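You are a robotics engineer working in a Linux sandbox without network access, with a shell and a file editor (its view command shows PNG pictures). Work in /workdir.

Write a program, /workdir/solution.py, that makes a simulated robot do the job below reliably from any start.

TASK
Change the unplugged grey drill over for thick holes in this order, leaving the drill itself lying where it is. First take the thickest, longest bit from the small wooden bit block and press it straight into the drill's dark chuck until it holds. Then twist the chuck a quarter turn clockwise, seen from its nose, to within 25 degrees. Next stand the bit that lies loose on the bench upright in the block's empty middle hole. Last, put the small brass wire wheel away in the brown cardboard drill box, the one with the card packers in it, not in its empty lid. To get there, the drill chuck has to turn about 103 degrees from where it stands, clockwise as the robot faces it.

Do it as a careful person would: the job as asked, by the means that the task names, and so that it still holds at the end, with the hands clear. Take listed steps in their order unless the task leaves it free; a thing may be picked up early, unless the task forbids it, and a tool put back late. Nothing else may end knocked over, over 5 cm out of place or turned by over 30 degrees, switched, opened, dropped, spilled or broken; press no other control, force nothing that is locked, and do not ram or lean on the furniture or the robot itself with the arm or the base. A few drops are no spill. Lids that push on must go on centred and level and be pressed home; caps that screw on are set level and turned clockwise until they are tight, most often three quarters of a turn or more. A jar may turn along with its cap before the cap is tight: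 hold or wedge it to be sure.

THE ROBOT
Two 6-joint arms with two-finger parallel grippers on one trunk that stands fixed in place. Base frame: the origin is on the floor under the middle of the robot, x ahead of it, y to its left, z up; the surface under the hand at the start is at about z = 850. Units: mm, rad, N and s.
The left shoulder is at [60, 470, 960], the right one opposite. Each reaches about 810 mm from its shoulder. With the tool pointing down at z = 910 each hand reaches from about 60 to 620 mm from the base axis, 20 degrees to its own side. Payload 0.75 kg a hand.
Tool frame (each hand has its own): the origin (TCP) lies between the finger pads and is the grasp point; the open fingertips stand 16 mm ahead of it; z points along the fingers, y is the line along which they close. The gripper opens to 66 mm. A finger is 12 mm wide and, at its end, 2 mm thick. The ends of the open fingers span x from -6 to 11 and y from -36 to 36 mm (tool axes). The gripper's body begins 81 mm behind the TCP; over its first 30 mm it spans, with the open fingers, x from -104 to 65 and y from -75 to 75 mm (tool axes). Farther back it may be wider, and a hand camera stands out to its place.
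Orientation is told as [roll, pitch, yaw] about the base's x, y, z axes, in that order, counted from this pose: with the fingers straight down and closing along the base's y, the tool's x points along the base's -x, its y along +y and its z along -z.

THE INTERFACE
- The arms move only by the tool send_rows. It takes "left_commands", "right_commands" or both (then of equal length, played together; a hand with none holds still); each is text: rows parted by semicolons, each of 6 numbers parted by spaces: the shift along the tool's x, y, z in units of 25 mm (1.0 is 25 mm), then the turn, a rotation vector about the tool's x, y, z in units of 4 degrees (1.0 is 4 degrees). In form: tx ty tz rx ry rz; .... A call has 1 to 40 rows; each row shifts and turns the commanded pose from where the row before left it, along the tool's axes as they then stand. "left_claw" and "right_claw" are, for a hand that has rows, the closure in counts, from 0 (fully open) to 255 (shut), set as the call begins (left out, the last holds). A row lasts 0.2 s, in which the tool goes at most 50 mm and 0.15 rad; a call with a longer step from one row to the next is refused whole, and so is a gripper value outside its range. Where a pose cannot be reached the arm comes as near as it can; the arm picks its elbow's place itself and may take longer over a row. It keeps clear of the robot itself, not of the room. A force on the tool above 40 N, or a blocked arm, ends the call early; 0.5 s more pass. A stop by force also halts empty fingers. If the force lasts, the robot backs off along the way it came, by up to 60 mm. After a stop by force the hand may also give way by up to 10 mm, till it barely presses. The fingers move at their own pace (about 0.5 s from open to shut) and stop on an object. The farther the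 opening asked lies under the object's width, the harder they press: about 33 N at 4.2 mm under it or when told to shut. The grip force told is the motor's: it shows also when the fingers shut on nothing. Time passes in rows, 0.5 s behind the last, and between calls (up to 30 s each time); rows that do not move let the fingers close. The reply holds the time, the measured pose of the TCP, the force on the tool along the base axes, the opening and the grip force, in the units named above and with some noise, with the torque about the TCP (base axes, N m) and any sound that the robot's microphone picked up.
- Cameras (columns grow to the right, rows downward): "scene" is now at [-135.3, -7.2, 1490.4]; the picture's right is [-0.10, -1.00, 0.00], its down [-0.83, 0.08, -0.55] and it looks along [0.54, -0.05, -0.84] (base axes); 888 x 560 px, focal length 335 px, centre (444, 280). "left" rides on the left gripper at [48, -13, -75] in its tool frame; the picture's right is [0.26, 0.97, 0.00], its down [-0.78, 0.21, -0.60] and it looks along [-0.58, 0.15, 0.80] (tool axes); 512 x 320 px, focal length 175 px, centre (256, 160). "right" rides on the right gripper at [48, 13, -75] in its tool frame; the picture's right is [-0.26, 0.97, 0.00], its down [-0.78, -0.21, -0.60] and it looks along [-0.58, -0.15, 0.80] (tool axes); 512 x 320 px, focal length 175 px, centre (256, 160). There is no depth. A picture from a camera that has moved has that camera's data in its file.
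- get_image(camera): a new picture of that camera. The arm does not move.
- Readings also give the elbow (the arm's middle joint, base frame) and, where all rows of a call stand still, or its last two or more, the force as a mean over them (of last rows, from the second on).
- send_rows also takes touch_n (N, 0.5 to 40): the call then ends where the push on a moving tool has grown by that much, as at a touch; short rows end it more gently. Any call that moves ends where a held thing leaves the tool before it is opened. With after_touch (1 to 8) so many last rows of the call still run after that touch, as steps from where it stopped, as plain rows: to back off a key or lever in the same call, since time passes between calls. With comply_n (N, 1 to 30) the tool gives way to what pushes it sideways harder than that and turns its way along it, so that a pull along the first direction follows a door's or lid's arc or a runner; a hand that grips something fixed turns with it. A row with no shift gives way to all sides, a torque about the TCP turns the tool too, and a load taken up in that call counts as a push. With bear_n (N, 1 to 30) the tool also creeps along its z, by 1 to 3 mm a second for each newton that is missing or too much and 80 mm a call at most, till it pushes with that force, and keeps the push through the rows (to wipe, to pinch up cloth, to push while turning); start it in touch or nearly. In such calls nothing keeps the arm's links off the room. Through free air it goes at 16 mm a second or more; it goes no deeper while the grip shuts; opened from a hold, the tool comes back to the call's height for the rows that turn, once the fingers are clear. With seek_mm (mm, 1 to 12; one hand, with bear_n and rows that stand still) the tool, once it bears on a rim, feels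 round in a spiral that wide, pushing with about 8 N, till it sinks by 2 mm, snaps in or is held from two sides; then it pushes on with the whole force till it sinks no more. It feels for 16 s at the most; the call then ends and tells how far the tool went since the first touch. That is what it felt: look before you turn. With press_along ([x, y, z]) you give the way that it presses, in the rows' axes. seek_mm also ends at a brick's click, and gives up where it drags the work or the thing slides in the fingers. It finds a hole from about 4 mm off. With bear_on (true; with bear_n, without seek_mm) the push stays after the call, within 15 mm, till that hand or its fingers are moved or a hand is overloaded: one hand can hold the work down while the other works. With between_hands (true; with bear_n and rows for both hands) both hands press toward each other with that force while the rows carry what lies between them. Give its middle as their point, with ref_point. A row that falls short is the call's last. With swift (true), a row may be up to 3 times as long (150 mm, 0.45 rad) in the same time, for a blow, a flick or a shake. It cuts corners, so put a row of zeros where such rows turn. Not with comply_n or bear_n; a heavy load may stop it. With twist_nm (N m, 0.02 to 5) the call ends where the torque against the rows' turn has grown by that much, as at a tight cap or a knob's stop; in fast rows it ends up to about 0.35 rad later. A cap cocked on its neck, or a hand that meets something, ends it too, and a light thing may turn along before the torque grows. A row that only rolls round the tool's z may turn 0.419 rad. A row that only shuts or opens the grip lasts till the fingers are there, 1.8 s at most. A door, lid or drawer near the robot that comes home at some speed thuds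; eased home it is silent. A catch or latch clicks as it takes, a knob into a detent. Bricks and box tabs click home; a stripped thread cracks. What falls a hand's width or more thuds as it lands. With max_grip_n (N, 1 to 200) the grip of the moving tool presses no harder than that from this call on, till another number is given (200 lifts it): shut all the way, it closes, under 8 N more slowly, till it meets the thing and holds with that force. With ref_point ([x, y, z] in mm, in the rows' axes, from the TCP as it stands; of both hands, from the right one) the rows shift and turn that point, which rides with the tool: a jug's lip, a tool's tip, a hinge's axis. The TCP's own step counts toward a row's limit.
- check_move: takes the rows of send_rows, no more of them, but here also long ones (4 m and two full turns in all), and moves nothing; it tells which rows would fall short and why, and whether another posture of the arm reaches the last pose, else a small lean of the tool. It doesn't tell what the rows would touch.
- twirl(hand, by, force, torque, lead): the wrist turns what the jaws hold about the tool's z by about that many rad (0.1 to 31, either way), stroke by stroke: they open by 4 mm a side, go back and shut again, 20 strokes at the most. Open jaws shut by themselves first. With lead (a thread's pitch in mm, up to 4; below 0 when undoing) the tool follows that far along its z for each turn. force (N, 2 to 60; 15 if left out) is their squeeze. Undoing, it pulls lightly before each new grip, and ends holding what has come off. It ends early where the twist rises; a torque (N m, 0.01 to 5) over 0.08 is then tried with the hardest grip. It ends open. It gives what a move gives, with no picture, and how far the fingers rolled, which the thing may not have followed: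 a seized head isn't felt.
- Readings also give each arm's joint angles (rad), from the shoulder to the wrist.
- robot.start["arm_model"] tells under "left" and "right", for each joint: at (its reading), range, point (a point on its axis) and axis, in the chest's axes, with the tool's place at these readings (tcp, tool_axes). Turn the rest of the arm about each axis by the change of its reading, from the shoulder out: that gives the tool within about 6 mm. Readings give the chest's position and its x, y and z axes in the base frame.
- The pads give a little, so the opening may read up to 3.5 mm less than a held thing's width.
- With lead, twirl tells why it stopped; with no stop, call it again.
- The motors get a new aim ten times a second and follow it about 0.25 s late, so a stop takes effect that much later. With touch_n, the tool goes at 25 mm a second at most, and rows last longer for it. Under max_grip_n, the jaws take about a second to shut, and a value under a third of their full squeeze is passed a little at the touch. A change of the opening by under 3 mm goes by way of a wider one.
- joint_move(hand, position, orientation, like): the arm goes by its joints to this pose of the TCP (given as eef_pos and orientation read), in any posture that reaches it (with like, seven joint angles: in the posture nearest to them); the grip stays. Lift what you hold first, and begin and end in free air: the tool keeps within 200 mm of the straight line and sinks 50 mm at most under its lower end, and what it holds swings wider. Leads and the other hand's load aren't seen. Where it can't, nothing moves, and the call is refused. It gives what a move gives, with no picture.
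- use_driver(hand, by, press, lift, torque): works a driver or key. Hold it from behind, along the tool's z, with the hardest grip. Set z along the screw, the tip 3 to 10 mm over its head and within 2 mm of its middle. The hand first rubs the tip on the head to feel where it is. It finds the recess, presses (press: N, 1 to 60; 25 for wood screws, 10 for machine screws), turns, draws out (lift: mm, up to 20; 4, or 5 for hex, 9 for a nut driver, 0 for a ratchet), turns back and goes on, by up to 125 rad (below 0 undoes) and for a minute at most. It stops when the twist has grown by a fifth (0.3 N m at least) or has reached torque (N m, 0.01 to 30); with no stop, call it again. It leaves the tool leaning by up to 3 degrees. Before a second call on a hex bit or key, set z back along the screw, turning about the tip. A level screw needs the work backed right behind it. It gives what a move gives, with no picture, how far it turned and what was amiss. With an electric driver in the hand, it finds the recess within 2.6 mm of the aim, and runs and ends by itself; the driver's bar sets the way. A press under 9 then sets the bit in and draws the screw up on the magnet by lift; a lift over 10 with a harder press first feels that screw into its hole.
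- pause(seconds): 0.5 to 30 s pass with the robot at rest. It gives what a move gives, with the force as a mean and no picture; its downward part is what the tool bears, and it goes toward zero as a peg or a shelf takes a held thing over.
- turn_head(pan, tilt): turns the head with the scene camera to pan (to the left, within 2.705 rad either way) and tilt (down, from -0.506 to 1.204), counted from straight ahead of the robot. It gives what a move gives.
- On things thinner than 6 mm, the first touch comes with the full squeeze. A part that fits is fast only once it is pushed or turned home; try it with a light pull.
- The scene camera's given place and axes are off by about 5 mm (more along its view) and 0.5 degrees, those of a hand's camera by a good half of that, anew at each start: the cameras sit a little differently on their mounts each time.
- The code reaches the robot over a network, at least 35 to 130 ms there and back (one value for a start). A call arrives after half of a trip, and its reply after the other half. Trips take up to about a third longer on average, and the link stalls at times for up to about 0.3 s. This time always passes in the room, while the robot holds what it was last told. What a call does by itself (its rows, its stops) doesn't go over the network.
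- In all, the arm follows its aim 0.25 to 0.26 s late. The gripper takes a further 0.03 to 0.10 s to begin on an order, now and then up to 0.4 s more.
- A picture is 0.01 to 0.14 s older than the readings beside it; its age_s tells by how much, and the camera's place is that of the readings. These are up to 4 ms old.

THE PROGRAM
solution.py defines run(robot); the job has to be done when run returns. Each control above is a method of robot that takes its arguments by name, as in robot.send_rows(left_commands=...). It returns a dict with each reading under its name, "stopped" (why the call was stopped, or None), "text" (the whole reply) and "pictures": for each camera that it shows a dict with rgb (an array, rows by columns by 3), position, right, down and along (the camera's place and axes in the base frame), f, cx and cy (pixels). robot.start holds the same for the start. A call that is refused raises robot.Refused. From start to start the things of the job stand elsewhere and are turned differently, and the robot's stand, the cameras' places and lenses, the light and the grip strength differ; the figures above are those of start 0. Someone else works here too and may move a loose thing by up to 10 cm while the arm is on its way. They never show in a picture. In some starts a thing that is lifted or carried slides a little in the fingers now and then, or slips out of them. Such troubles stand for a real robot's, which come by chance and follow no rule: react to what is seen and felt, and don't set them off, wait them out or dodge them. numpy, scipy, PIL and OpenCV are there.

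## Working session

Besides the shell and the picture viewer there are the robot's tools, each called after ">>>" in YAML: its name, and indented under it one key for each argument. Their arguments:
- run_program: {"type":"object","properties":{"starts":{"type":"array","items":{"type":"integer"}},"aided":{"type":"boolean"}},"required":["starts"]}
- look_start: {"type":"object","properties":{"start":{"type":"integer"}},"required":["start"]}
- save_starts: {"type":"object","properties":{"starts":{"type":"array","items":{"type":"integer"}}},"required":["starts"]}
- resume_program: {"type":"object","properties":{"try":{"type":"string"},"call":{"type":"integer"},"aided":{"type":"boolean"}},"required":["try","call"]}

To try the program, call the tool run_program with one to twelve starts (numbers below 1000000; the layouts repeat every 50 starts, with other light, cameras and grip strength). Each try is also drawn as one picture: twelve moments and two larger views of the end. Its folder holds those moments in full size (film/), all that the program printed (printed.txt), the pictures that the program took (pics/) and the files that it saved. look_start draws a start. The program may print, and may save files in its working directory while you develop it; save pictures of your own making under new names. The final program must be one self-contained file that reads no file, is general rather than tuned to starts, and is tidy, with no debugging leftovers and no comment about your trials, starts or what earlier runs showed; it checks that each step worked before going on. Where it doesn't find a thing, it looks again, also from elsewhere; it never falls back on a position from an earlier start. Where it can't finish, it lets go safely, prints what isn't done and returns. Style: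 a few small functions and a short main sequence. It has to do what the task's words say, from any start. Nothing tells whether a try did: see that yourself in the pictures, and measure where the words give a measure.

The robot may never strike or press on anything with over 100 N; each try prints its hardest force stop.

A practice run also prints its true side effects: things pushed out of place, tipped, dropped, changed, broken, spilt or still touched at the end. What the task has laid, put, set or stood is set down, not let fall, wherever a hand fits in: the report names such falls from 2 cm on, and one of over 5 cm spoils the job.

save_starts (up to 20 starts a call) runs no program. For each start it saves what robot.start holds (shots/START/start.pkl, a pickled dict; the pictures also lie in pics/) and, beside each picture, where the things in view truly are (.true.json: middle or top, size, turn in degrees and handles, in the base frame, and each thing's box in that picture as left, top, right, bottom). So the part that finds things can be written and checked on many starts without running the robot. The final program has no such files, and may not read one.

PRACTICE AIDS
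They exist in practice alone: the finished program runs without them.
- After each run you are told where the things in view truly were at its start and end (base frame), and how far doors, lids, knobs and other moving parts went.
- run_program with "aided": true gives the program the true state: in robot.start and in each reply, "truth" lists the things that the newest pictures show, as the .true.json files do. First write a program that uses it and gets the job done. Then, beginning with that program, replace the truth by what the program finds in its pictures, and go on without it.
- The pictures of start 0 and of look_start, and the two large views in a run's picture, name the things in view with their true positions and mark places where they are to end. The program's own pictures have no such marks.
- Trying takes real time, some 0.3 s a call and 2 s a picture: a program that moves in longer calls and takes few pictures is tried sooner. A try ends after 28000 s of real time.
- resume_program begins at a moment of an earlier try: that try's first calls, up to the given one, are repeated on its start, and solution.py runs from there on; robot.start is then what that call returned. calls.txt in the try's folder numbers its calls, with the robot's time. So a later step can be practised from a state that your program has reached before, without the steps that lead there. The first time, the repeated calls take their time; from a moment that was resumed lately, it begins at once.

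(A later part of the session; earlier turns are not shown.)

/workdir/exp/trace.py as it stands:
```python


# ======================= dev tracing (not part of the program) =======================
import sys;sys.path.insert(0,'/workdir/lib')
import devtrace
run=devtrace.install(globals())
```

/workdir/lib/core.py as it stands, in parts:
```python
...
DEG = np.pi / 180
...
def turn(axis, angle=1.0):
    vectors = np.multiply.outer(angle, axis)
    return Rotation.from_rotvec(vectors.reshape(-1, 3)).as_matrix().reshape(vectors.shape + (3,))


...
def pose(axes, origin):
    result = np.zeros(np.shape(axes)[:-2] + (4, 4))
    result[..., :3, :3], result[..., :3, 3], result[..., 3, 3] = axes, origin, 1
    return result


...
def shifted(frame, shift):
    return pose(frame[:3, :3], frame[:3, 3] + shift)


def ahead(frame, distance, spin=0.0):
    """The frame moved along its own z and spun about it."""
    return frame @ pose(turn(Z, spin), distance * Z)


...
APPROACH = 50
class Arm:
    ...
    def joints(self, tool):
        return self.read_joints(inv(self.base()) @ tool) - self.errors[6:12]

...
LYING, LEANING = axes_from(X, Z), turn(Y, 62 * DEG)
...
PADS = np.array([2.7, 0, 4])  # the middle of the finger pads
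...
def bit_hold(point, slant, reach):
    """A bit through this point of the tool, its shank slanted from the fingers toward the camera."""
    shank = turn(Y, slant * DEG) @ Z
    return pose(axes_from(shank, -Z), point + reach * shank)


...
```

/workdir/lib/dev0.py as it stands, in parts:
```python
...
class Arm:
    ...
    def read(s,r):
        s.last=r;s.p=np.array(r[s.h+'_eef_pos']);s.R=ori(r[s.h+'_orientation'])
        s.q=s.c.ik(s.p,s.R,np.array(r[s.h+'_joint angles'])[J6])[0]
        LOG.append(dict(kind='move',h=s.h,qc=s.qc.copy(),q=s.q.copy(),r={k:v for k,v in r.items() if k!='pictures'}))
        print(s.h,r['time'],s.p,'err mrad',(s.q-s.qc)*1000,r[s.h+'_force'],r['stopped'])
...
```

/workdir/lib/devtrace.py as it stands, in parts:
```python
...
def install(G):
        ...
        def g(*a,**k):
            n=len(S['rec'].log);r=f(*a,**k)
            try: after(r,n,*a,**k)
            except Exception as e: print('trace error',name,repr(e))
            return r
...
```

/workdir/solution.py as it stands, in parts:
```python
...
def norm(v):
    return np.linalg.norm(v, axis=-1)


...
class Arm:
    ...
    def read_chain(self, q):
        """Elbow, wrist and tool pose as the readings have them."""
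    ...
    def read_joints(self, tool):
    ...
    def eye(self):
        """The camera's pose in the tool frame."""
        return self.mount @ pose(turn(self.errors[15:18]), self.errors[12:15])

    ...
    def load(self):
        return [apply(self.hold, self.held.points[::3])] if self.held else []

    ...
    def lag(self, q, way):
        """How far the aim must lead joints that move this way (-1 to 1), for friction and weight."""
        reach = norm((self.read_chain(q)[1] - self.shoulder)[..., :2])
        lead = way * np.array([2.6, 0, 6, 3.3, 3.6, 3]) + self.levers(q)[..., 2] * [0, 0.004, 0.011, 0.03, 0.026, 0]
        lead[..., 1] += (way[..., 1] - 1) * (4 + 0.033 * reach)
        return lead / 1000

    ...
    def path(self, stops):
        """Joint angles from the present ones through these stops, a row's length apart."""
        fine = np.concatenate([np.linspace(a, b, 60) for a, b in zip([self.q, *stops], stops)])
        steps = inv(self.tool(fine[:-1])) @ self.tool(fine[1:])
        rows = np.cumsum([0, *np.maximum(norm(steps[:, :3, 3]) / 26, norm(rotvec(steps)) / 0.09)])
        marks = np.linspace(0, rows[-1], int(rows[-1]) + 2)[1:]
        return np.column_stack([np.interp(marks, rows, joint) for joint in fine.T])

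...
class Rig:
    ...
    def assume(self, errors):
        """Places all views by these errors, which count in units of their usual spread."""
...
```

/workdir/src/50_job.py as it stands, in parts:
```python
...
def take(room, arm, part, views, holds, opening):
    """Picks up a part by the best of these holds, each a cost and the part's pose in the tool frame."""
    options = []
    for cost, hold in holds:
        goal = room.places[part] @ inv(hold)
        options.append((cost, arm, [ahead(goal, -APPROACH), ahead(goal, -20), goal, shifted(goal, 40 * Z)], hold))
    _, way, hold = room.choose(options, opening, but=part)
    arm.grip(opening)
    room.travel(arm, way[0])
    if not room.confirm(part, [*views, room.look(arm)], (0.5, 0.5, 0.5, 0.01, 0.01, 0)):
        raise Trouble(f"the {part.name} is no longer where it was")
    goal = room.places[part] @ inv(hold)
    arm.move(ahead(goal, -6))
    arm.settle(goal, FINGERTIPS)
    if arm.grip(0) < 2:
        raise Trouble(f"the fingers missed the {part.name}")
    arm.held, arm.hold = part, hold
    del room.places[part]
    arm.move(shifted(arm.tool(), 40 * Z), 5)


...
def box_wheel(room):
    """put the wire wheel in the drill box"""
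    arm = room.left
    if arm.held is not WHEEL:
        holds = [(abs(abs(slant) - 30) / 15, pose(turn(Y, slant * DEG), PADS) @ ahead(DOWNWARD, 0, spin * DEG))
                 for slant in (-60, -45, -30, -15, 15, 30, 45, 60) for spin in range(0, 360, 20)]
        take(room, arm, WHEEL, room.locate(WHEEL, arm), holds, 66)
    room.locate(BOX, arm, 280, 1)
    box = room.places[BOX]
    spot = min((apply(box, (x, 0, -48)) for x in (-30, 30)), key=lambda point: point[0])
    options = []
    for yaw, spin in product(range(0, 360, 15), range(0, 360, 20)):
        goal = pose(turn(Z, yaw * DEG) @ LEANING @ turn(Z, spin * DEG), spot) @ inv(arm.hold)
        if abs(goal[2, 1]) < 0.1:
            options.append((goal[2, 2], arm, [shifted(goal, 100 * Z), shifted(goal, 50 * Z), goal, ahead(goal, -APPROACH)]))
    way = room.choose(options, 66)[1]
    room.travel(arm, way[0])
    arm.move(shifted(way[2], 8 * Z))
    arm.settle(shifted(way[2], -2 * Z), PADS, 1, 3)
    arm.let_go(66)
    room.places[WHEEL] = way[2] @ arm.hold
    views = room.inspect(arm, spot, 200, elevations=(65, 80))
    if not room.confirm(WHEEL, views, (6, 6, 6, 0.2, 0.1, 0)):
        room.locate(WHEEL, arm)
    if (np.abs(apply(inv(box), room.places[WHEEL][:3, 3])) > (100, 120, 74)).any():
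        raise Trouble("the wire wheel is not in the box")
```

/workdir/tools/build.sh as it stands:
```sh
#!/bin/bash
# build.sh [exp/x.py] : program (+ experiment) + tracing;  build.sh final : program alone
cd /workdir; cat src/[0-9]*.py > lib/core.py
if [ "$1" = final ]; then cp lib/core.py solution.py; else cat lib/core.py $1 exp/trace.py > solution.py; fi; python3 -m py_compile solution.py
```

```bash
cd /workdir && cat > tools/mock.py <<'E'
"""mock.py RUN : dry-run solution.py on a kinematic mock; survey from the recorded run, later vision stubbed"""
import sys,os,pickle,glob,numpy as np,importlib.util
from scipy.spatial.transform import Rotation as Ro
sys.path.insert(0,'/workdir/lib');import off,devtrace
rig0,D=off.load(sys.argv[1]);FD=np.diag([-1.,1,-1])
class M:
    class Refused(Exception):pass
    start=D['start']
    def __init__(s):
        s.T={};s.w={};s.t=0;s.n=0
        for h in('left','right'):
            T=np.eye(4);T[:3,3]=s.start[h+'_eef_pos'];T[:3,:3]=Ro.from_euler('xyz',s.start[h+'_orientation']).as_matrix()@FD;s.T[h]=T;s.w[h]=66
        s.q={h:getattr(rig0,h).read_joints(T) for h,T in s.T.items()}
    def real(s,h):
        a=getattr(rig0,h);aim=a.read_joints(s.T[h]);s.q[h]=np.clip(s.q[h],aim-a.lag(aim,np.ones(6)),aim-a.lag(aim,-np.ones(6)));return a.read_chain(s.q[h])[2]
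    def r(s):
        s.t+=.6;r=dict(time=s.t,stopped=None,text='')
        for h in s.T:
            T=s.real(h);r.update({h+'_eef_pos':T[:3,3],h+'_orientation':Ro.from_matrix(T[:3,:3]@FD).as_euler('xyz'),h+'_width':s.w[h],h+'_force':[0,0,0],h+'_grip_force':0,h+'_joint angles':[0]*7})
        return r
    def send_rows(s,**k):
        stack=[f.name for f in __import__('traceback').extract_stack()]
        for h in s.T:
            if h+'_commands' in k:
                rows=[np.array(x.split(),float) for x in k[h+'_commands'].split(';')];assert len(rows)<=40
                for x in rows:
                    if np.linalg.norm(x[:3])*25>50 or np.linalg.norm(x[3:])*np.radians(4)>.15: raise s.Refused('long row')
                for x in rows:
                    S=np.eye(4);S[:3,3]=x[:3]*25;S[:3,:3]=Ro.from_rotvec(x[3:]*np.radians(4)).as_matrix();s.T[h]=s.T[h]@S;s.t+=.2;s.real(h)
            if h+'_claw' in k: s.w[h]=max(32 if 'seize_chuck' in stack else 47 if 'box_wheel' in stack else 5,66*(1-k[h+'_claw']/255))
        s.n+='press_home' in stack
        return dict(s.r(),**({'heard':'snap'} if s.n==13 else {}))
    def joint_move(s,hand,position,orientation,**k):
        s.T[hand][:3,3]=position;s.T[hand][:3,:3]=Ro.from_euler('xyz',orientation).as_matrix()@FD;return s.r()
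    def pause(s,**k):return s.r()
    turn_head=pause
    def get_image(s,camera):
        v=[v for v in D['views'] if (v['arm'] or 'scene')==camera][0]
        T=v['told'] if camera=='scene' else s.real(camera)@getattr(rig0,camera).mount
        return dict(stopped=None,pictures={camera:dict(rgb=v['rgb'],f=v['f'],cx=v['lens'][0,2]+.5,cy=v['lens'][1,2]+.5,position=T[:3,3],right=T[:3,0],down=T[:3,1],along=T[:3,2])})
os.makedirs('/tmp/mock',exist_ok=True);os.chdir('/tmp/mock')
G={'__name__':'solution'};exec(compile(open('/workdir/solution.py').read().split('# ======================= dev')[0],'/workdir/solution.py','exec'),G)
Room=G['Room'];sv=Room.survey;Room.match=lambda *a:False
def survey(s):
    V=rig0.views[:11 if '019'<sys.argv[1]<'020' else 15];m={rig0.left:s.left,rig0.right:s.right,None:None}
    for v in V: v.__class__=G['View'];v.arm=m[v.arm];v.hands={m[a]:b for a,b in v.hands.items()};v.real=True
    s.views+=V;s.reference=V[0];s.errors=rig0.errors;s.assume(s.errors);sv(s);return V
Room.survey=survey
fit,cl,mc=G['fit'],G['clearness'],Room.map_cord
G['fit']=lambda p,g,V,s=None:fit(p,g,V,s) if hasattr(V[-1],'real') else g
G['clearness']=lambda p,g,V:cl(p,g,V) if hasattr(V[-1],'real') else 1/(1+1e-3*np.linalg.norm(g[:3,3]-(D.get('truth0') or D['truth'])['thick drill bit']['centre']))
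G['flutedness']=lambda p,g,V:-g[0,3]
def map_cord(s):
    V=s.views;s.views=[v for v in V if hasattr(v,'real')];mc(s);s.views=V
Room.map_cord=map_cord
devtrace.install(G)(M())
E
time timeout 500 python3 tools/mock.py 012_start4; grep -v "d \[-\?0. \+-\?0. \+-\?0.\]\|d \[ 0. \+-\?0. \+-\?0.\]\|press\|settle" /tmp/mock/out.txt | cut -c1-220
```

```text
[  36    61 cpu   3 v30] fit#0 drill [411.5 -24.7 883.7] d [ 3.7  0.7 -4.5] c 0.84 [1.11 0.83 1.04 0.96] err [ 1.5 -4.7  0.7]
[  36    61 cpu   4 v30] fit#1 bit block [ 520.1 -150.5  880.2] d [2.5 0.1 0.2] c 0.67 [0.6  0.67 0.65 0.71] err [ 1.1 -4.5  0.2]
[  36    61 cpu   5 v30] fit#2 bit block [ 520.2 -150.4  879.9] d [-3.8  1.8 -0.1] c 0.61 [0.53 0.66 0.56 0.72] err [ 1.2 -4.4 -0.1]
[  36    61 cpu   6 v30] fit#3 bit block [618.9  12.3 881.1] d [-3.7  5.3  1.1] c 0.17 [0.2  0.5  0.16 0.19] err [100.  158.2   1.1]
[  36    61 cpu   7 v30] fit#4 loose bit [ 414.6 -234.6  853.2] d [0.2 0.6 0.6] c 0.73 [0.54 0.   0.65 0.66] err [ 1.6 -4.4  0.2]
[  36    61 cpu   7 v30] fit#5 loose bit [ 321.5 -234.1  853. ] d [-0.  -0.1  2.5] c 0.71 [0.56 0.   0.61 0.67] err [ 2.5 -4.1  0. ]
[  36    61 cpu   9 v30] fit#6 wire wheel [397.   89.8 893.9] d [ 1.9 -0.7 -0.1] c 0.35 [0.24 0.   0.27 0.  ] err [ 1.6 -3.6 -0.1]
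[  36    61 cpu  10 v30] fit#7 wire wheel [397.1  89.6 893.7] d [-1.7  0.7 -0.3] c 0.35 [0.24 0.   0.28 0.  ] err [ 1.8 -3.9 -0.3]
[  36    61 cpu  10 v30] fit#8 wire wheel [ 735.7 -428.2  879.8] d [-7.7 -2.4  0. ] c 0.15 [ 0.    0.   -0.02  0.16] err [ 349.3 -537.9   -0.9]
[  36    61 cpu  10 v30] fit#9 wire wheel [ 479.  -160.9  882. ] d [-8.8  2.7  2.6] c 0.12 [0.1  0.12 0.16 0.11] err [  68.3 -247.3   -2.6]
[  36    61 cpu  12 v30] fit#10 drill box [669.7 254.9 925.1] d [-4.2  1.2  1.1] c 0.68 [0.92 0.62 0.81 0.88] err 
[  36    61 cpu  14 v30] fit#11 drill box [669.5 254.9 925.1] d [ 4.4 -1.2  1.1] c 0.67 [0.92 0.66 0.8  0.87] err 
[  42    77 cpu  16 v33] choose take right clear [21 12 29 17 26 99 14 99] q [ 0.84  1.04  0.63 -0.83  1.41  1.55] []
[  48    86 cpu  17 v34] grip right 5
[  55    95 cpu  17 v34] let go left drill [437 -21 883] 1.1  twisted 0.0
[  61   103 cpu  17 v34] let go left drill [437 -21 883] 1.1  twisted 0.0
[  67   110 cpu  17 v34] let go left drill [437 -21 883] 1.1  twisted 0.0
[  73   117 cpu  17 v34] let go left drill [437 -21 883] 1.1  twisted 0.0
[  79   124 cpu  17 v34] let go left drill [437 -21 883] 1.1  twisted 0.0
[  81   132 cpu  17 v34] END real 13 s
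real	0m13.557s
user	0m16.744s
sys	0m0.344s
```

```bash
cd /workdir && grep -v "^\[" /tmp/mock/out.txt | cut -c1-220; cat > /tmp/v.py <<'E'
import sys,time;sys.path.insert(0,'/workdir/lib')
from off import *
rig,D=load('012_start4');R=rig.right;h=bit_hold(PADS,50,55)
for p in ((350,-120,950),(350,-60,950),(390,0,990),(410,-25,883),(360,-70,883),(410,30,883)):
  for roll in (0,20,40,-20):
    print(p,roll,R.joints(ahead(pose(LYING,p),0,roll*DEG)@inv(h)))
E
python3 /tmp/v.py
```

```text
Trying to press the thick bit into the chuck: no pose is both within reach and clear
Trying to press the thick bit into the chuck: no pose is both within reach and clear
Trying to press the thick bit into the chuck: no pose is both within reach and clear
Trying to press the thick bit into the chuck: no pose is both within reach and clear
Trying to press the thick bit into the chuck: no pose is both within reach and clear
Not done: press the thick bit into the chuck; twist the chuck a quarter turn; stand the loose bit in the block's middle hole; put the wire wheel in the drill box
(350, -120, 950) 0 [ 1.27  0.34  1.73 -0.76  1.03 -1.44]
(350, -120, 950) 20 [ 1.22  0.21  1.94 -0.93  0.69 -1.09]
(350, -120, 950) 40 [ 1.17  0.14  2.13 -1.53  0.43 -0.32]
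(350, -120, 950) -20 [ 1.31  0.5   1.53 -0.74  1.35 -1.67]
(350, -60, 950) 0 [ 1.31  0.51  1.48 -0.73  1.11 -1.47]
(350, -60, 950) 20 [ 1.28  0.37  1.72 -0.88  0.76 -1.12]
(350, -60, 950) 40 [ 1.24  0.3   1.93 -1.4   0.49 -0.42]
(350, -60, 950) -20 [ 1.34  0.68  1.24 -0.72  1.45 -1.73]
(390, 0, 990) 0 [ 1.26  0.7   1.04 -0.66  1.26 -1.7 ]
(390, 0, 990) 20 [ 1.23  0.53  1.34 -0.71  0.88 -1.39]
(390, 0, 990) 40 [ 1.19  0.43  1.59 -1.02  0.51 -0.88]
(390, 0, 990) -20 [ 1.29  0.92  0.68 -0.71  1.64 -1.98]
(410, -25, 883) 0 [ 1.21  0.76  1.31 -0.77  0.99 -1.49]
(410, -25, 883) 20 [ 1.16  0.64  1.56 -0.98  0.62 -1.07]
(410, -25, 883) 40 [ 1.12  0.59  1.76 -1.76  0.4  -0.11]
(410, -25, 883) -20 [ 1.24  0.94  1.02 -0.74  1.36 -1.77]
(360, -70, 883) 0 [ 1.28  0.6   1.59 -0.82  0.95 -1.32]
(360, -70, 883) 20 [ 1.24  0.49  1.82 -1.11  0.63 -0.85]
(360, -70, 883) 40 [ 1.2   0.45  2.01 -1.89  0.49  0.1 ]
(360, -70, 883) -20 [ 1.31  0.76  1.35 -0.75  1.29 -1.61]
(410, 30, 883) 0 [ 1.24  0.93  0.99 -0.71  1.11 -1.58]
(410, 30, 883) 20 [ 1.21  0.78  1.3  -0.86  0.72 -1.18]
(410, 30, 883) 40 [ 1.17  0.71  1.54 -1.48  0.43 -0.37]
(410, 30, 883) -20 [ 1.27  1.17  0.57 -0.72  1.53 -1.9 ]
```

```bash
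cd /workdir && sed -i 's/    arm.held, arm.hold = part, hold$/    arm.held, arm.hold = part, pose(axes_from(hold[:3, 2], -Z), hold[:3, 3])/' src/50_job.py && python3 - <<'E'
s=open('/workdir/src/50_job.py').read()
s=s.replace('''    for yaw, spin in product(range(0, 360, 15), range(0, 360, 20)):
        goal = pose(turn(Z, yaw * DEG) @ LEANING @ turn(Z, spin * DEG), spot) @ inv(arm.hold)
        if abs(goal[2, 1]) < 0.1:
            options.append((goal[2, 2], arm, [shifted(goal, 100 * Z), shifted(goal, 50 * Z), goal, ahead(goal, -APPROACH)]))
''','''    for yaw in range(0, 360, 15):
        goal = pose(turn(Z, yaw * DEG) @ LEANING, spot) @ inv(arm.hold)
        options.append((0, arm, [shifted(goal, 100 * Z), shifted(goal, 50 * Z), goal, ahead(goal, -APPROACH)]))
''')
open('/workdir/src/50_job.py','w').write(s)
E
tools/build.sh; for r in 4 16 6; do timeout 500 python3 tools/mock.py 012_start$r; grep -v "fit#\|\] press\|settle" /tmp/mock/out.txt | cut -c1-170; done
```

```text
[  42    77 cpu  18 v33] choose take right clear [21 12 29 17 26 99 14 99] q [ 0.84  1.04  0.63 -0.83  1.41  1.55] []
[  48    86 cpu  19 v34] grip right 5
[  49    88 cpu  19 v34] choose gauge right clear [77 82 84 99 73 83 99 99 86] q [ 1.26  0.48  1.7  -1.3   0.51 -0.51] []
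   [refused send_rows: long row]
Trying to press the thick bit into the chuck: long row
[  67   129 cpu  23 v39] let go left drill [437 -21 883] 1.1  twisted 0.0
[  67   129 cpu  23 v39] choose gauge right clear [77 82 84 99 73 83 99 99 86] q [ 1.26  0.48  1.7  -1.3   0.51 -0.51] []
[  80   161 cpu  26 v45] choose chuck_thick_bit right clear [20 23 38 49 47 27 99 99  1] q [ 1.13  0.66  1.52 -0.96  0.61 -1.11] [np.float64(0.3490658503988659)]
[  81   162 cpu  26 v45] choose chuck_thick_bit left clear [ 6  9 20 13 41 99 37 99] q [-0.93  1.05  0.64  0.05  1.15 -0.92] []
[  82   163 cpu  27 v45] travel left clear [93 99 99 99 99 99 99 99 99 99 99 99 99 99 99 99 99 99 99 99 99 99 99 99 99 99 99 35 11]
[  86   174 cpu  27 v45] grip left 32
   [call 104 heard: snap]
Trying to press the thick bit into the chuck: the thick bit did not go home in the chuck
[ 120   204 cpu  27 v47] let go left drill [437 -21 883] 1.1  twisted 0.0
[ 120   204 cpu  27 v47] choose gauge right clear [77 82 84 99 73 83 99 99 86] q [ 1.26  0.48  1.7  -1.3   0.51 -0.51] []
[ 133   236 cpu  30 v53] choose chuck_thick_bit right clear [20 23 36 49 25 25 37 97  1] q [ 1.12  0.64  1.58 -1.07  0.53 -0.95] [np.float64(0.4363323129985824)]
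[ 134   238 cpu  30 v53] choose chuck_thick_bit left clear [ 6  9 20 13 41 99 41 99] q [-0.93  1.05  0.64  0.05  1.15 -0.92] []
[ 135   239 cpu  31 v53] travel left clear [43 47 99 99 99 99 99 99 99 99 99 99 34 11]
   [refused send_rows: long row]
Trying to press the thick bit into the chuck: long row
[ 141   246 cpu  31 v53] let go left drill [437 -21 883] 1.1  twisted 0.0
[ 141   246 cpu  31 v53] choose gauge right clear [77 82 84 99 73 83 99 99 86] q [ 1.26  0.48  1.7  -1.3   0.51 -0.51] []
[ 155   282 cpu  34 v59] choose chuck_thick_bit right clear [20 23 36 49 23 25 37 97  1] q [ 1.12  0.64  1.58 -1.07  0.53 -0.95] [np.float64(0.4363323129985824)]
[ 156   283 cpu  34 v59] choose chuck_thick_bit left clear [ 6  9 20 13 41 99 41 99] q [-0.93  1.05  0.64  0.05  1.15 -0.92] []
[ 157   284 cpu  35 v59] travel left clear [43 47 99 99 99 99 99 99 99 99 99 99 34 11]
   [refused send_rows: long row]
Trying to press the thick bit into the chuck: long row
[ 163   292 cpu  35 v59] let go left drill [437 -21 883] 1.1  twisted 0.0
[ 163   292 cpu  35 v59] choose gauge right clear [77 82 84 99 73 83 99 99 86] q [ 1.26  0.48  1.7  -1.3   0.51 -0.51] []
   [refused send_rows: long row]
Trying to press the thick bit into the chuck: long row
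[ 180   325 cpu  38 v64] let go left drill [437 -21 883] 1.1  twisted 0.0
Not done: press the thick bit into the chuck; twist the chuck a quarter turn; stand the loose bit in the block's middle hole; put the wire wheel in the drill box
[ 182   338 cpu  38 v64] END real 34 s
[  42    73 cpu  27 v33] choose take right clear [21 21 44 46 94 99 69 99] q [ 1.12  0.61  1.39 -1.07  1.04  1.68] []
[  48    85 cpu  28 v34] grip right 5
[  49    87 cpu  28 v34] choose gauge right clear [77 82 84 99 73 83 99 99 86] q [ 1.44  0.47  1.73 -1.42  0.6  -0.47] []
[  64   141 cpu  31 v40] choose chuck_thick_bit right clear [ 3  6 18 28 26 20 17 73  1] q [ 1.43  0.96  1.08 -1.04  1.11 -0.91] [np.float64(0.3490658503988659)]
[  65   143 cpu  31 v40] choose chuck_thick_bit left clear [ 7  9 22 22 78  3 35 99] q [-0.96  0.73  1.26 -0.02  0.8  -0.58] []
[  70   153 cpu  31 v40] grip left 32
   [call 89 heard: snap]
Trying to press the thick bit into the chuck: the thick bit did not go home in the chuck
[ 105   184 cpu  31 v42] let go left drill [371  20 877] 12.9  twisted 0.0
[ 105   184 cpu  31 v42] choose gauge right clear [77 82 84 99 73 83 99 99 86] q [ 1.41  0.31  1.97 -1.55  0.56 -0.34] []
[ 105   184 cpu  32 v42] travel right clear [20  5  1 10 28 48 73]
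[ 118   215 cpu  34 v48] choose chuck_thick_bit right clear [ 3  6 18 28 26 20 85 73  1] q [ 1.43  0.96  1.08 -1.04  1.11 -0.91] [np.float64(0.3490658503988659)]
[ 119   218 cpu  34 v48] choose chuck_thick_bit left clear [ 7  9 22 22 78  3 35 99] q [-0.96  0.73  1.26 -0.02  0.8  -0.58] []
[ 124   231 cpu  35 v48] grip left 32
[ 230   316 cpu  35 v50] let go right drill [371  20 877] 12.9  twisted 0.0
[ 233   320 cpu  35 v50] let go left drill [371  20 877] 12.9  twisted 0.0
[ 233   320 cpu  35 v50] travel left clear [ 2 18 40 99 99 99 99 99 99 99 99 99 99 99 99 99 99 99 99]
[ 238   333 cpu  36 v52] DONE chuck_thick_bit thick [420 -97 911] -179.0 0 drill [371  20 877] 12.9  medium [ 316 -180  853] -90.0 90 drill [462 -95 865] -178.0 0 wire [2
[ 238   333 cpu  36 v52] choose twist_chuck right clear [ 2  9 19 19 56 69 45 99] q [ 1.07  0.62  1.35 -0.18  0.63 -1.77] [0.4232423436086249]
[ 243   342 cpu  37 v52] grip right 32
[ 247   348 cpu  37 v52] let go right drill [371  20 877] 12.9  twisted 24.2
[ 248   348 cpu  37 v53] choose twist_chuck right clear [ 4  9 24 21 53 42 99 99] q [ 1.22  0.7   1.25 -0.65  0.82 -1.33] [np.float64(0.31751073196068513)]
[ 253   356 cpu  38 v53] grip right 32
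[ 257   362 cpu  38 v53] let go right drill [371  20 877] 12.9  twisted 42.4
[ 258   362 cpu  39 v54] choose twist_chuck right clear [ 6  9 24 21 60 42 99 99] q [ 1.22  0.75  1.15 -0.6   0.95 -1.4 ] [np.float64(0.23802166304508668)]
[ 263   369 cpu  39 v54] grip right 32
[ 267   375 cpu  39 v54] let go right drill [371  20 877] 12.9  twisted 56.1
[ 268   375 cpu  40 v55] choose twist_chuck right clear [ 6  9 24 21 60 42 99 99] q [ 1.22  0.75  1.15 -0.6   0.95 -1.4 ] [np.float64(0.23807249769309263)]
[ 273   382 cpu  41 v55] grip right 32
[ 277   388 cpu  41 v55] let go right drill [371  20 877] 12.9  twisted 69.7
[ 278   388 cpu  42 v56] choose twist_chuck right clear [ 8  9 24 22 67 42 99 99] q [ 1.22  0.81  1.03 -0.57  1.07 -1.47] [np.float64(0.1586530852296005)]
[ 283   395 cpu  42 v56] grip right 32
[ 287   401 cpu  42 v56] let go right drill [371  20 877] 12.9  twisted 78.9
[ 288   401 cpu  44 v57] choose twist_chuck right clear [ 8  9 24 22 67 42 99 99] q [ 1.22  0.81  1.02 -0.57  1.07 -1.47] [np.float64(0.15838711942476402)]
[ 293   408 cpu  44 v57] grip right 32
[ 297   413 cpu  44 v57] let go right drill [371  20 877] 12.9  twisted 87.9
Trying to twist the chuck a quarter turn: the chuck does not turn
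[ 302   418 cpu  44 v58] let go right drill [371  20 877] 12.9  twisted 87.9
[ 306   422 cpu  44 v58] let go left drill [371  20 877] 12.9  twisted 87.9
[ 306   422 cpu  46 v58] choose twist_chuck right clear [ 8  9 24 22 67 42 99 99] q [ 1.22  0.81  1.02 -0.57  1.07 -1.47] [np.float64(0.15837319861335697)]
[ 311   429 cpu  46 v58] grip right 32
[ 315   434 cpu  46 v58] let go right drill [371  20 877] 12.9  twisted 97.0
[ 320   442 cpu  47 v61] DONE twist_chuck thick [420 -97 911] -179.0 0 drill [371  20 877] 12.9  medium [ 316 -180  853] -90.0 90 drill [462 -95 865] -178.0 0 wire [256 2
[ 324   449 cpu  47 v63] choose take right clear [ 0  0 38 38 79 53 99 99] q [ 1.08  0.3   1.84 -0.49  0.86 -1.88] []
[ 330   458 cpu  47 v64] grip right 5
[ 331   460 cpu  47 v64] choose gauge right clear [99 99 99 99 99 99 99 99 99] q [ 1.27  0.26  1.59 -0.34  0.54 -1.64] []
[ 344   492 cpu  49 v70] choose stand_loose_bit right clear [30 27 36 44 70 99 39 83  1] q [ 0.45  0.51  1.88  1.8   0.81 -2.42] [np.float64(5.061454830783556)]
[ 356   507 cpu  50 v71] let go right drill [371  20 877] 12.9  twisted 97.0
[ 360   516 cpu  50 v73] DONE stand_loose_bit thick [420 -97 911] -179.0 0 drill [371  20 877] 12.9  medium [ 316 -180  853] -90.0 90 drill [462 -95 865] -178.0 0 wire [2
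[ 365   528 cpu  50 v75] choose take left clear [28 32 61 66 96 66 99 99] q [-1.18  0.11  2.01  0.58  1.2   1.28] []
[ 371   536 cpu  50 v76] grip left 47
Trying to put the wire wheel in the drill box: no pose is both within reach and clear
[ 378   546 cpu  50 v77] let go right drill [371  20 877] 12.9  twisted 97.0
Trying to put the wire wheel in the drill box: no pose is both within reach and clear
[ 386   554 cpu  51 v78] let go right drill [371  20 877] 12.9  twisted 97.0
Trying to put the wire wheel in the drill box: no pose is both within reach and clear
[ 394   563 cpu  51 v79] let go right drill [371  20 877] 12.9  twisted 97.0
Trying to put the wire wheel in the drill box: no pose is both within reach and clear
[ 402   571 cpu  51 v80] let go right drill [371  20 877] 12.9  twisted 97.0
Trying to put the wire wheel in the drill box: no pose is both within reach and clear
[ 410   579 cpu  51 v81] let go right drill [371  20 877] 12.9  twisted 97.0
Not done: put the wire wheel in the drill box
[ 414   596 cpu  51 v81] END real 46 s
[  42    73 cpu  20 v33] choose take right clear [ 1  7 17 17 34 99 36 99] q [ 1.07  0.59  1.43 -0.97  1.15  1.8 ] []
[  48    85 cpu  21 v34] grip right 5
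[  49    88 cpu  22 v34] choose gauge right clear [77 82 84 99 73 83 99 99 49] q [ 1.4   0.45  1.75 -1.35  0.6  -0.43] []
[  49    88 cpu  22 v34] travel right clear [ 1 11 35 99 99 99 99 99 99 99 99 99 99 99 99 99 99 99 99 99 99 99 99 99 99 99 99 99 99 99 99 99 99 99 99 99 99 99 94 49]
[  63   130 cpu  26 v40] choose chuck_thick_bit right clear [ 9 16 26 43 11 24 45 79  1] q [ 1.21  0.56  1.85 -1.98  0.46  0.17] [np.float64(0.7853981633974483)]
[  64   131 cpu  26 v40] choose chuck_thick_bit left clear [ 9  9 20 18 23 40 46 99] q [-0.96  0.82  1.1  -0.11  0.78 -0.93] []
[  70   140 cpu  26 v40] grip left 32
   [call 88 heard: snap]
Trying to press the thick bit into the chuck: the thick bit did not go home in the chuck
[ 104   171 cpu  26 v42] let go left drill [387 -21 883] 1.0  twisted 0.0
[ 104   171 cpu  26 v42] choose gauge right clear [77 82 84 99 73 83 99 99 49] q [ 1.4   0.45  1.75 -1.35  0.6  -0.43] []
[ 117   203 cpu  30 v48] choose chuck_thick_bit right clear [ 9 16 26 43 11 24 46 79  1] q [ 1.21  0.56  1.85 -1.98  0.46  0.17] [np.float64(0.7853981633974483)]
[ 118   204 cpu  30 v48] choose chuck_thick_bit left clear [ 9  9 20 18 23 40 46 99] q [-0.96  0.82  1.1  -0.11  0.78 -0.93] []
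[ 124   213 cpu  30 v48] grip left 32
[ 229   298 cpu  31 v50] let go right drill [387 -21 883] 1.0  twisted 0.0
[ 232   302 cpu  31 v50] let go left drill [387 -21 883] 1.0  twisted 0.0
[ 237   316 cpu  32 v52] DONE chuck_thick_bit thick [ 417 -130  911] -178.0 0 drill [387 -21 883] 1.0  medium [ 316 -230  853] -90.0 90 drill [ 459 -128  865] -178.0 0 wi
[ 237   316 cpu  32 v52] choose twist_chuck right clear [ 9  2 24  4 24 42 28 99] q [ 1.04  0.66  1.18 -0.25  1.   -1.98] [0.4232423436086249]
[ 242   326 cpu  34 v52] grip right 32
[ 246   332 cpu  34 v52] let go right drill [387 -21 883] 1.0  twisted 24.3
[ 247   332 cpu  35 v53] choose twist_chuck right clear [ 9  7 24 10 24 42 28 99] q [ 1.06  0.74  1.05 -0.29  1.16 -1.99] [np.float64(0.3173091880929729)]
[ 248   334 cpu  35 v53] travel right clear [10 29 99 99 99 99 99 49 28 19 18]
[ 252   340 cpu  35 v53] grip right 32
[ 256   347 cpu  36 v53] let go right drill [387 -21 883] 1.0  twisted 42.5
[ 257   347 cpu  37 v54] choose twist_chuck right clear [ 9  9 24 13 23 42 28 99] q [ 1.08  0.8   0.94 -0.32  1.28 -2.  ] [np.float64(0.23789651055123937)]
[ 262   354 cpu  38 v54] grip right 32
[ 266   359 cpu  38 v54] let go right drill [387 -21 883] 1.0  twisted 56.1
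[ 267   359 cpu  39 v55] choose twist_chuck right clear [ 9  9 24 13 23 42 28 99] q [ 1.08  0.8   0.94 -0.32  1.28 -2.  ] [np.float64(0.23798820895005585)]
[ 272   366 cpu  40 v55] grip right 32
[ 276   372 cpu  40 v55] let go right drill [387 -21 883] 1.0  twisted 69.7
[ 277   372 cpu  41 v56] choose twist_chuck right clear [ 9  9 24 13 23 42 28 99] q [ 1.08  0.8   0.94 -0.32  1.28 -2.  ] [np.float64(0.23823696860917123)]
[ 282   378 cpu  42 v56] grip right 32
[ 286   384 cpu  42 v56] let go right drill [387 -21 883] 1.0  twisted 83.4
[ 287   384 cpu  44 v57] choose twist_chuck right clear [ 9  9 24 13 23 42 28 99] q [ 1.08  0.8   0.94 -0.32  1.28 -2.  ] [np.float64(0.23805066324199098)]
[ 292   390 cpu  45 v57] grip right 32
[ 296   396 cpu  45 v57] let go right drill [387 -21 883] 1.0  twisted 97.0
Trying to twist the chuck a quarter turn: the chuck does not turn
[ 301   401 cpu  45 v58] let go right drill [387 -21 883] 1.0  twisted 97.0
[ 305   405 cpu  45 v58] let go left drill [387 -21 883] 1.0  twisted 97.0
[ 309   410 cpu  45 v60] DONE twist_chuck thick [ 417 -130  911] -178.0 0 drill [387 -21 883] 1.0  medium [ 316 -230  853] -90.0 90 drill [ 459 -128  865] -178.0 0 wire [
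[ 313   417 cpu  46 v62] choose take right clear [ 0  0 38 38 79 52 99 99] q [ 0.95  0.16  2.01 -0.4   0.81 -1.94] []
[ 319   427 cpu  46 v63] grip right 5
[ 320   430 cpu  46 v63] choose gauge right clear [99 99 99 99 99 99 99 99 99] q [ 1.23  0.24  1.61 -0.24  0.54 -1.63] []
[ 333   461 cpu  48 v69] choose stand_loose_bit right clear [15  9 43 21 42 99 32 82  1] q [ 0.22  0.91  1.15  1.19  1.55 -2.09] [np.float64(4.363323129985824)]
[ 344   474 cpu  49 v70] let go right drill [387 -21 883] 1.0  twisted 97.0
[ 348   483 cpu  49 v72] DONE stand_loose_bit thick [ 417 -130  911] -178.0 0 drill [387 -21 883] 1.0  medium [ 316 -230  853] -90.0 90 drill [ 459 -128  865] -178.0 0 wi
[ 352   489 cpu  50 v74] choose take left clear [29 31 60 63 95 99 78 99] q [-0.87  0.59  1.36  0.58  1.47 -2.21] []
[ 358   496 cpu  50 v75] grip left 47
Trying to put the wire wheel in the drill box: no pose is both within reach and clear
[ 365   505 cpu  50 v76] let go right drill [387 -21 883] 1.0  twisted 97.0
Trying to put the wire wheel in the drill box: no pose is both within reach and clear
[ 373   514 cpu  50 v77] let go right drill [387 -21 883] 1.0  twisted 97.0
Trying to put the wire wheel in the drill box: no pose is both within reach and clear
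[ 381   522 cpu  50 v78] let go right drill [387 -21 883] 1.0  twisted 97.0
Trying to put the wire wheel in the drill box: no pose is both within reach and clear
[ 389   530 cpu  50 v79] let go right drill [387 -21 883] 1.0  twisted 97.0
Trying to put the wire wheel in the drill box: no pose is both within reach and clear
[ 397   539 cpu  51 v80] let go right drill [387 -21 883] 1.0  twisted 97.0
Not done: put the wire wheel in the drill box
[ 401   554 cpu  51 v80] END real 48 s
```

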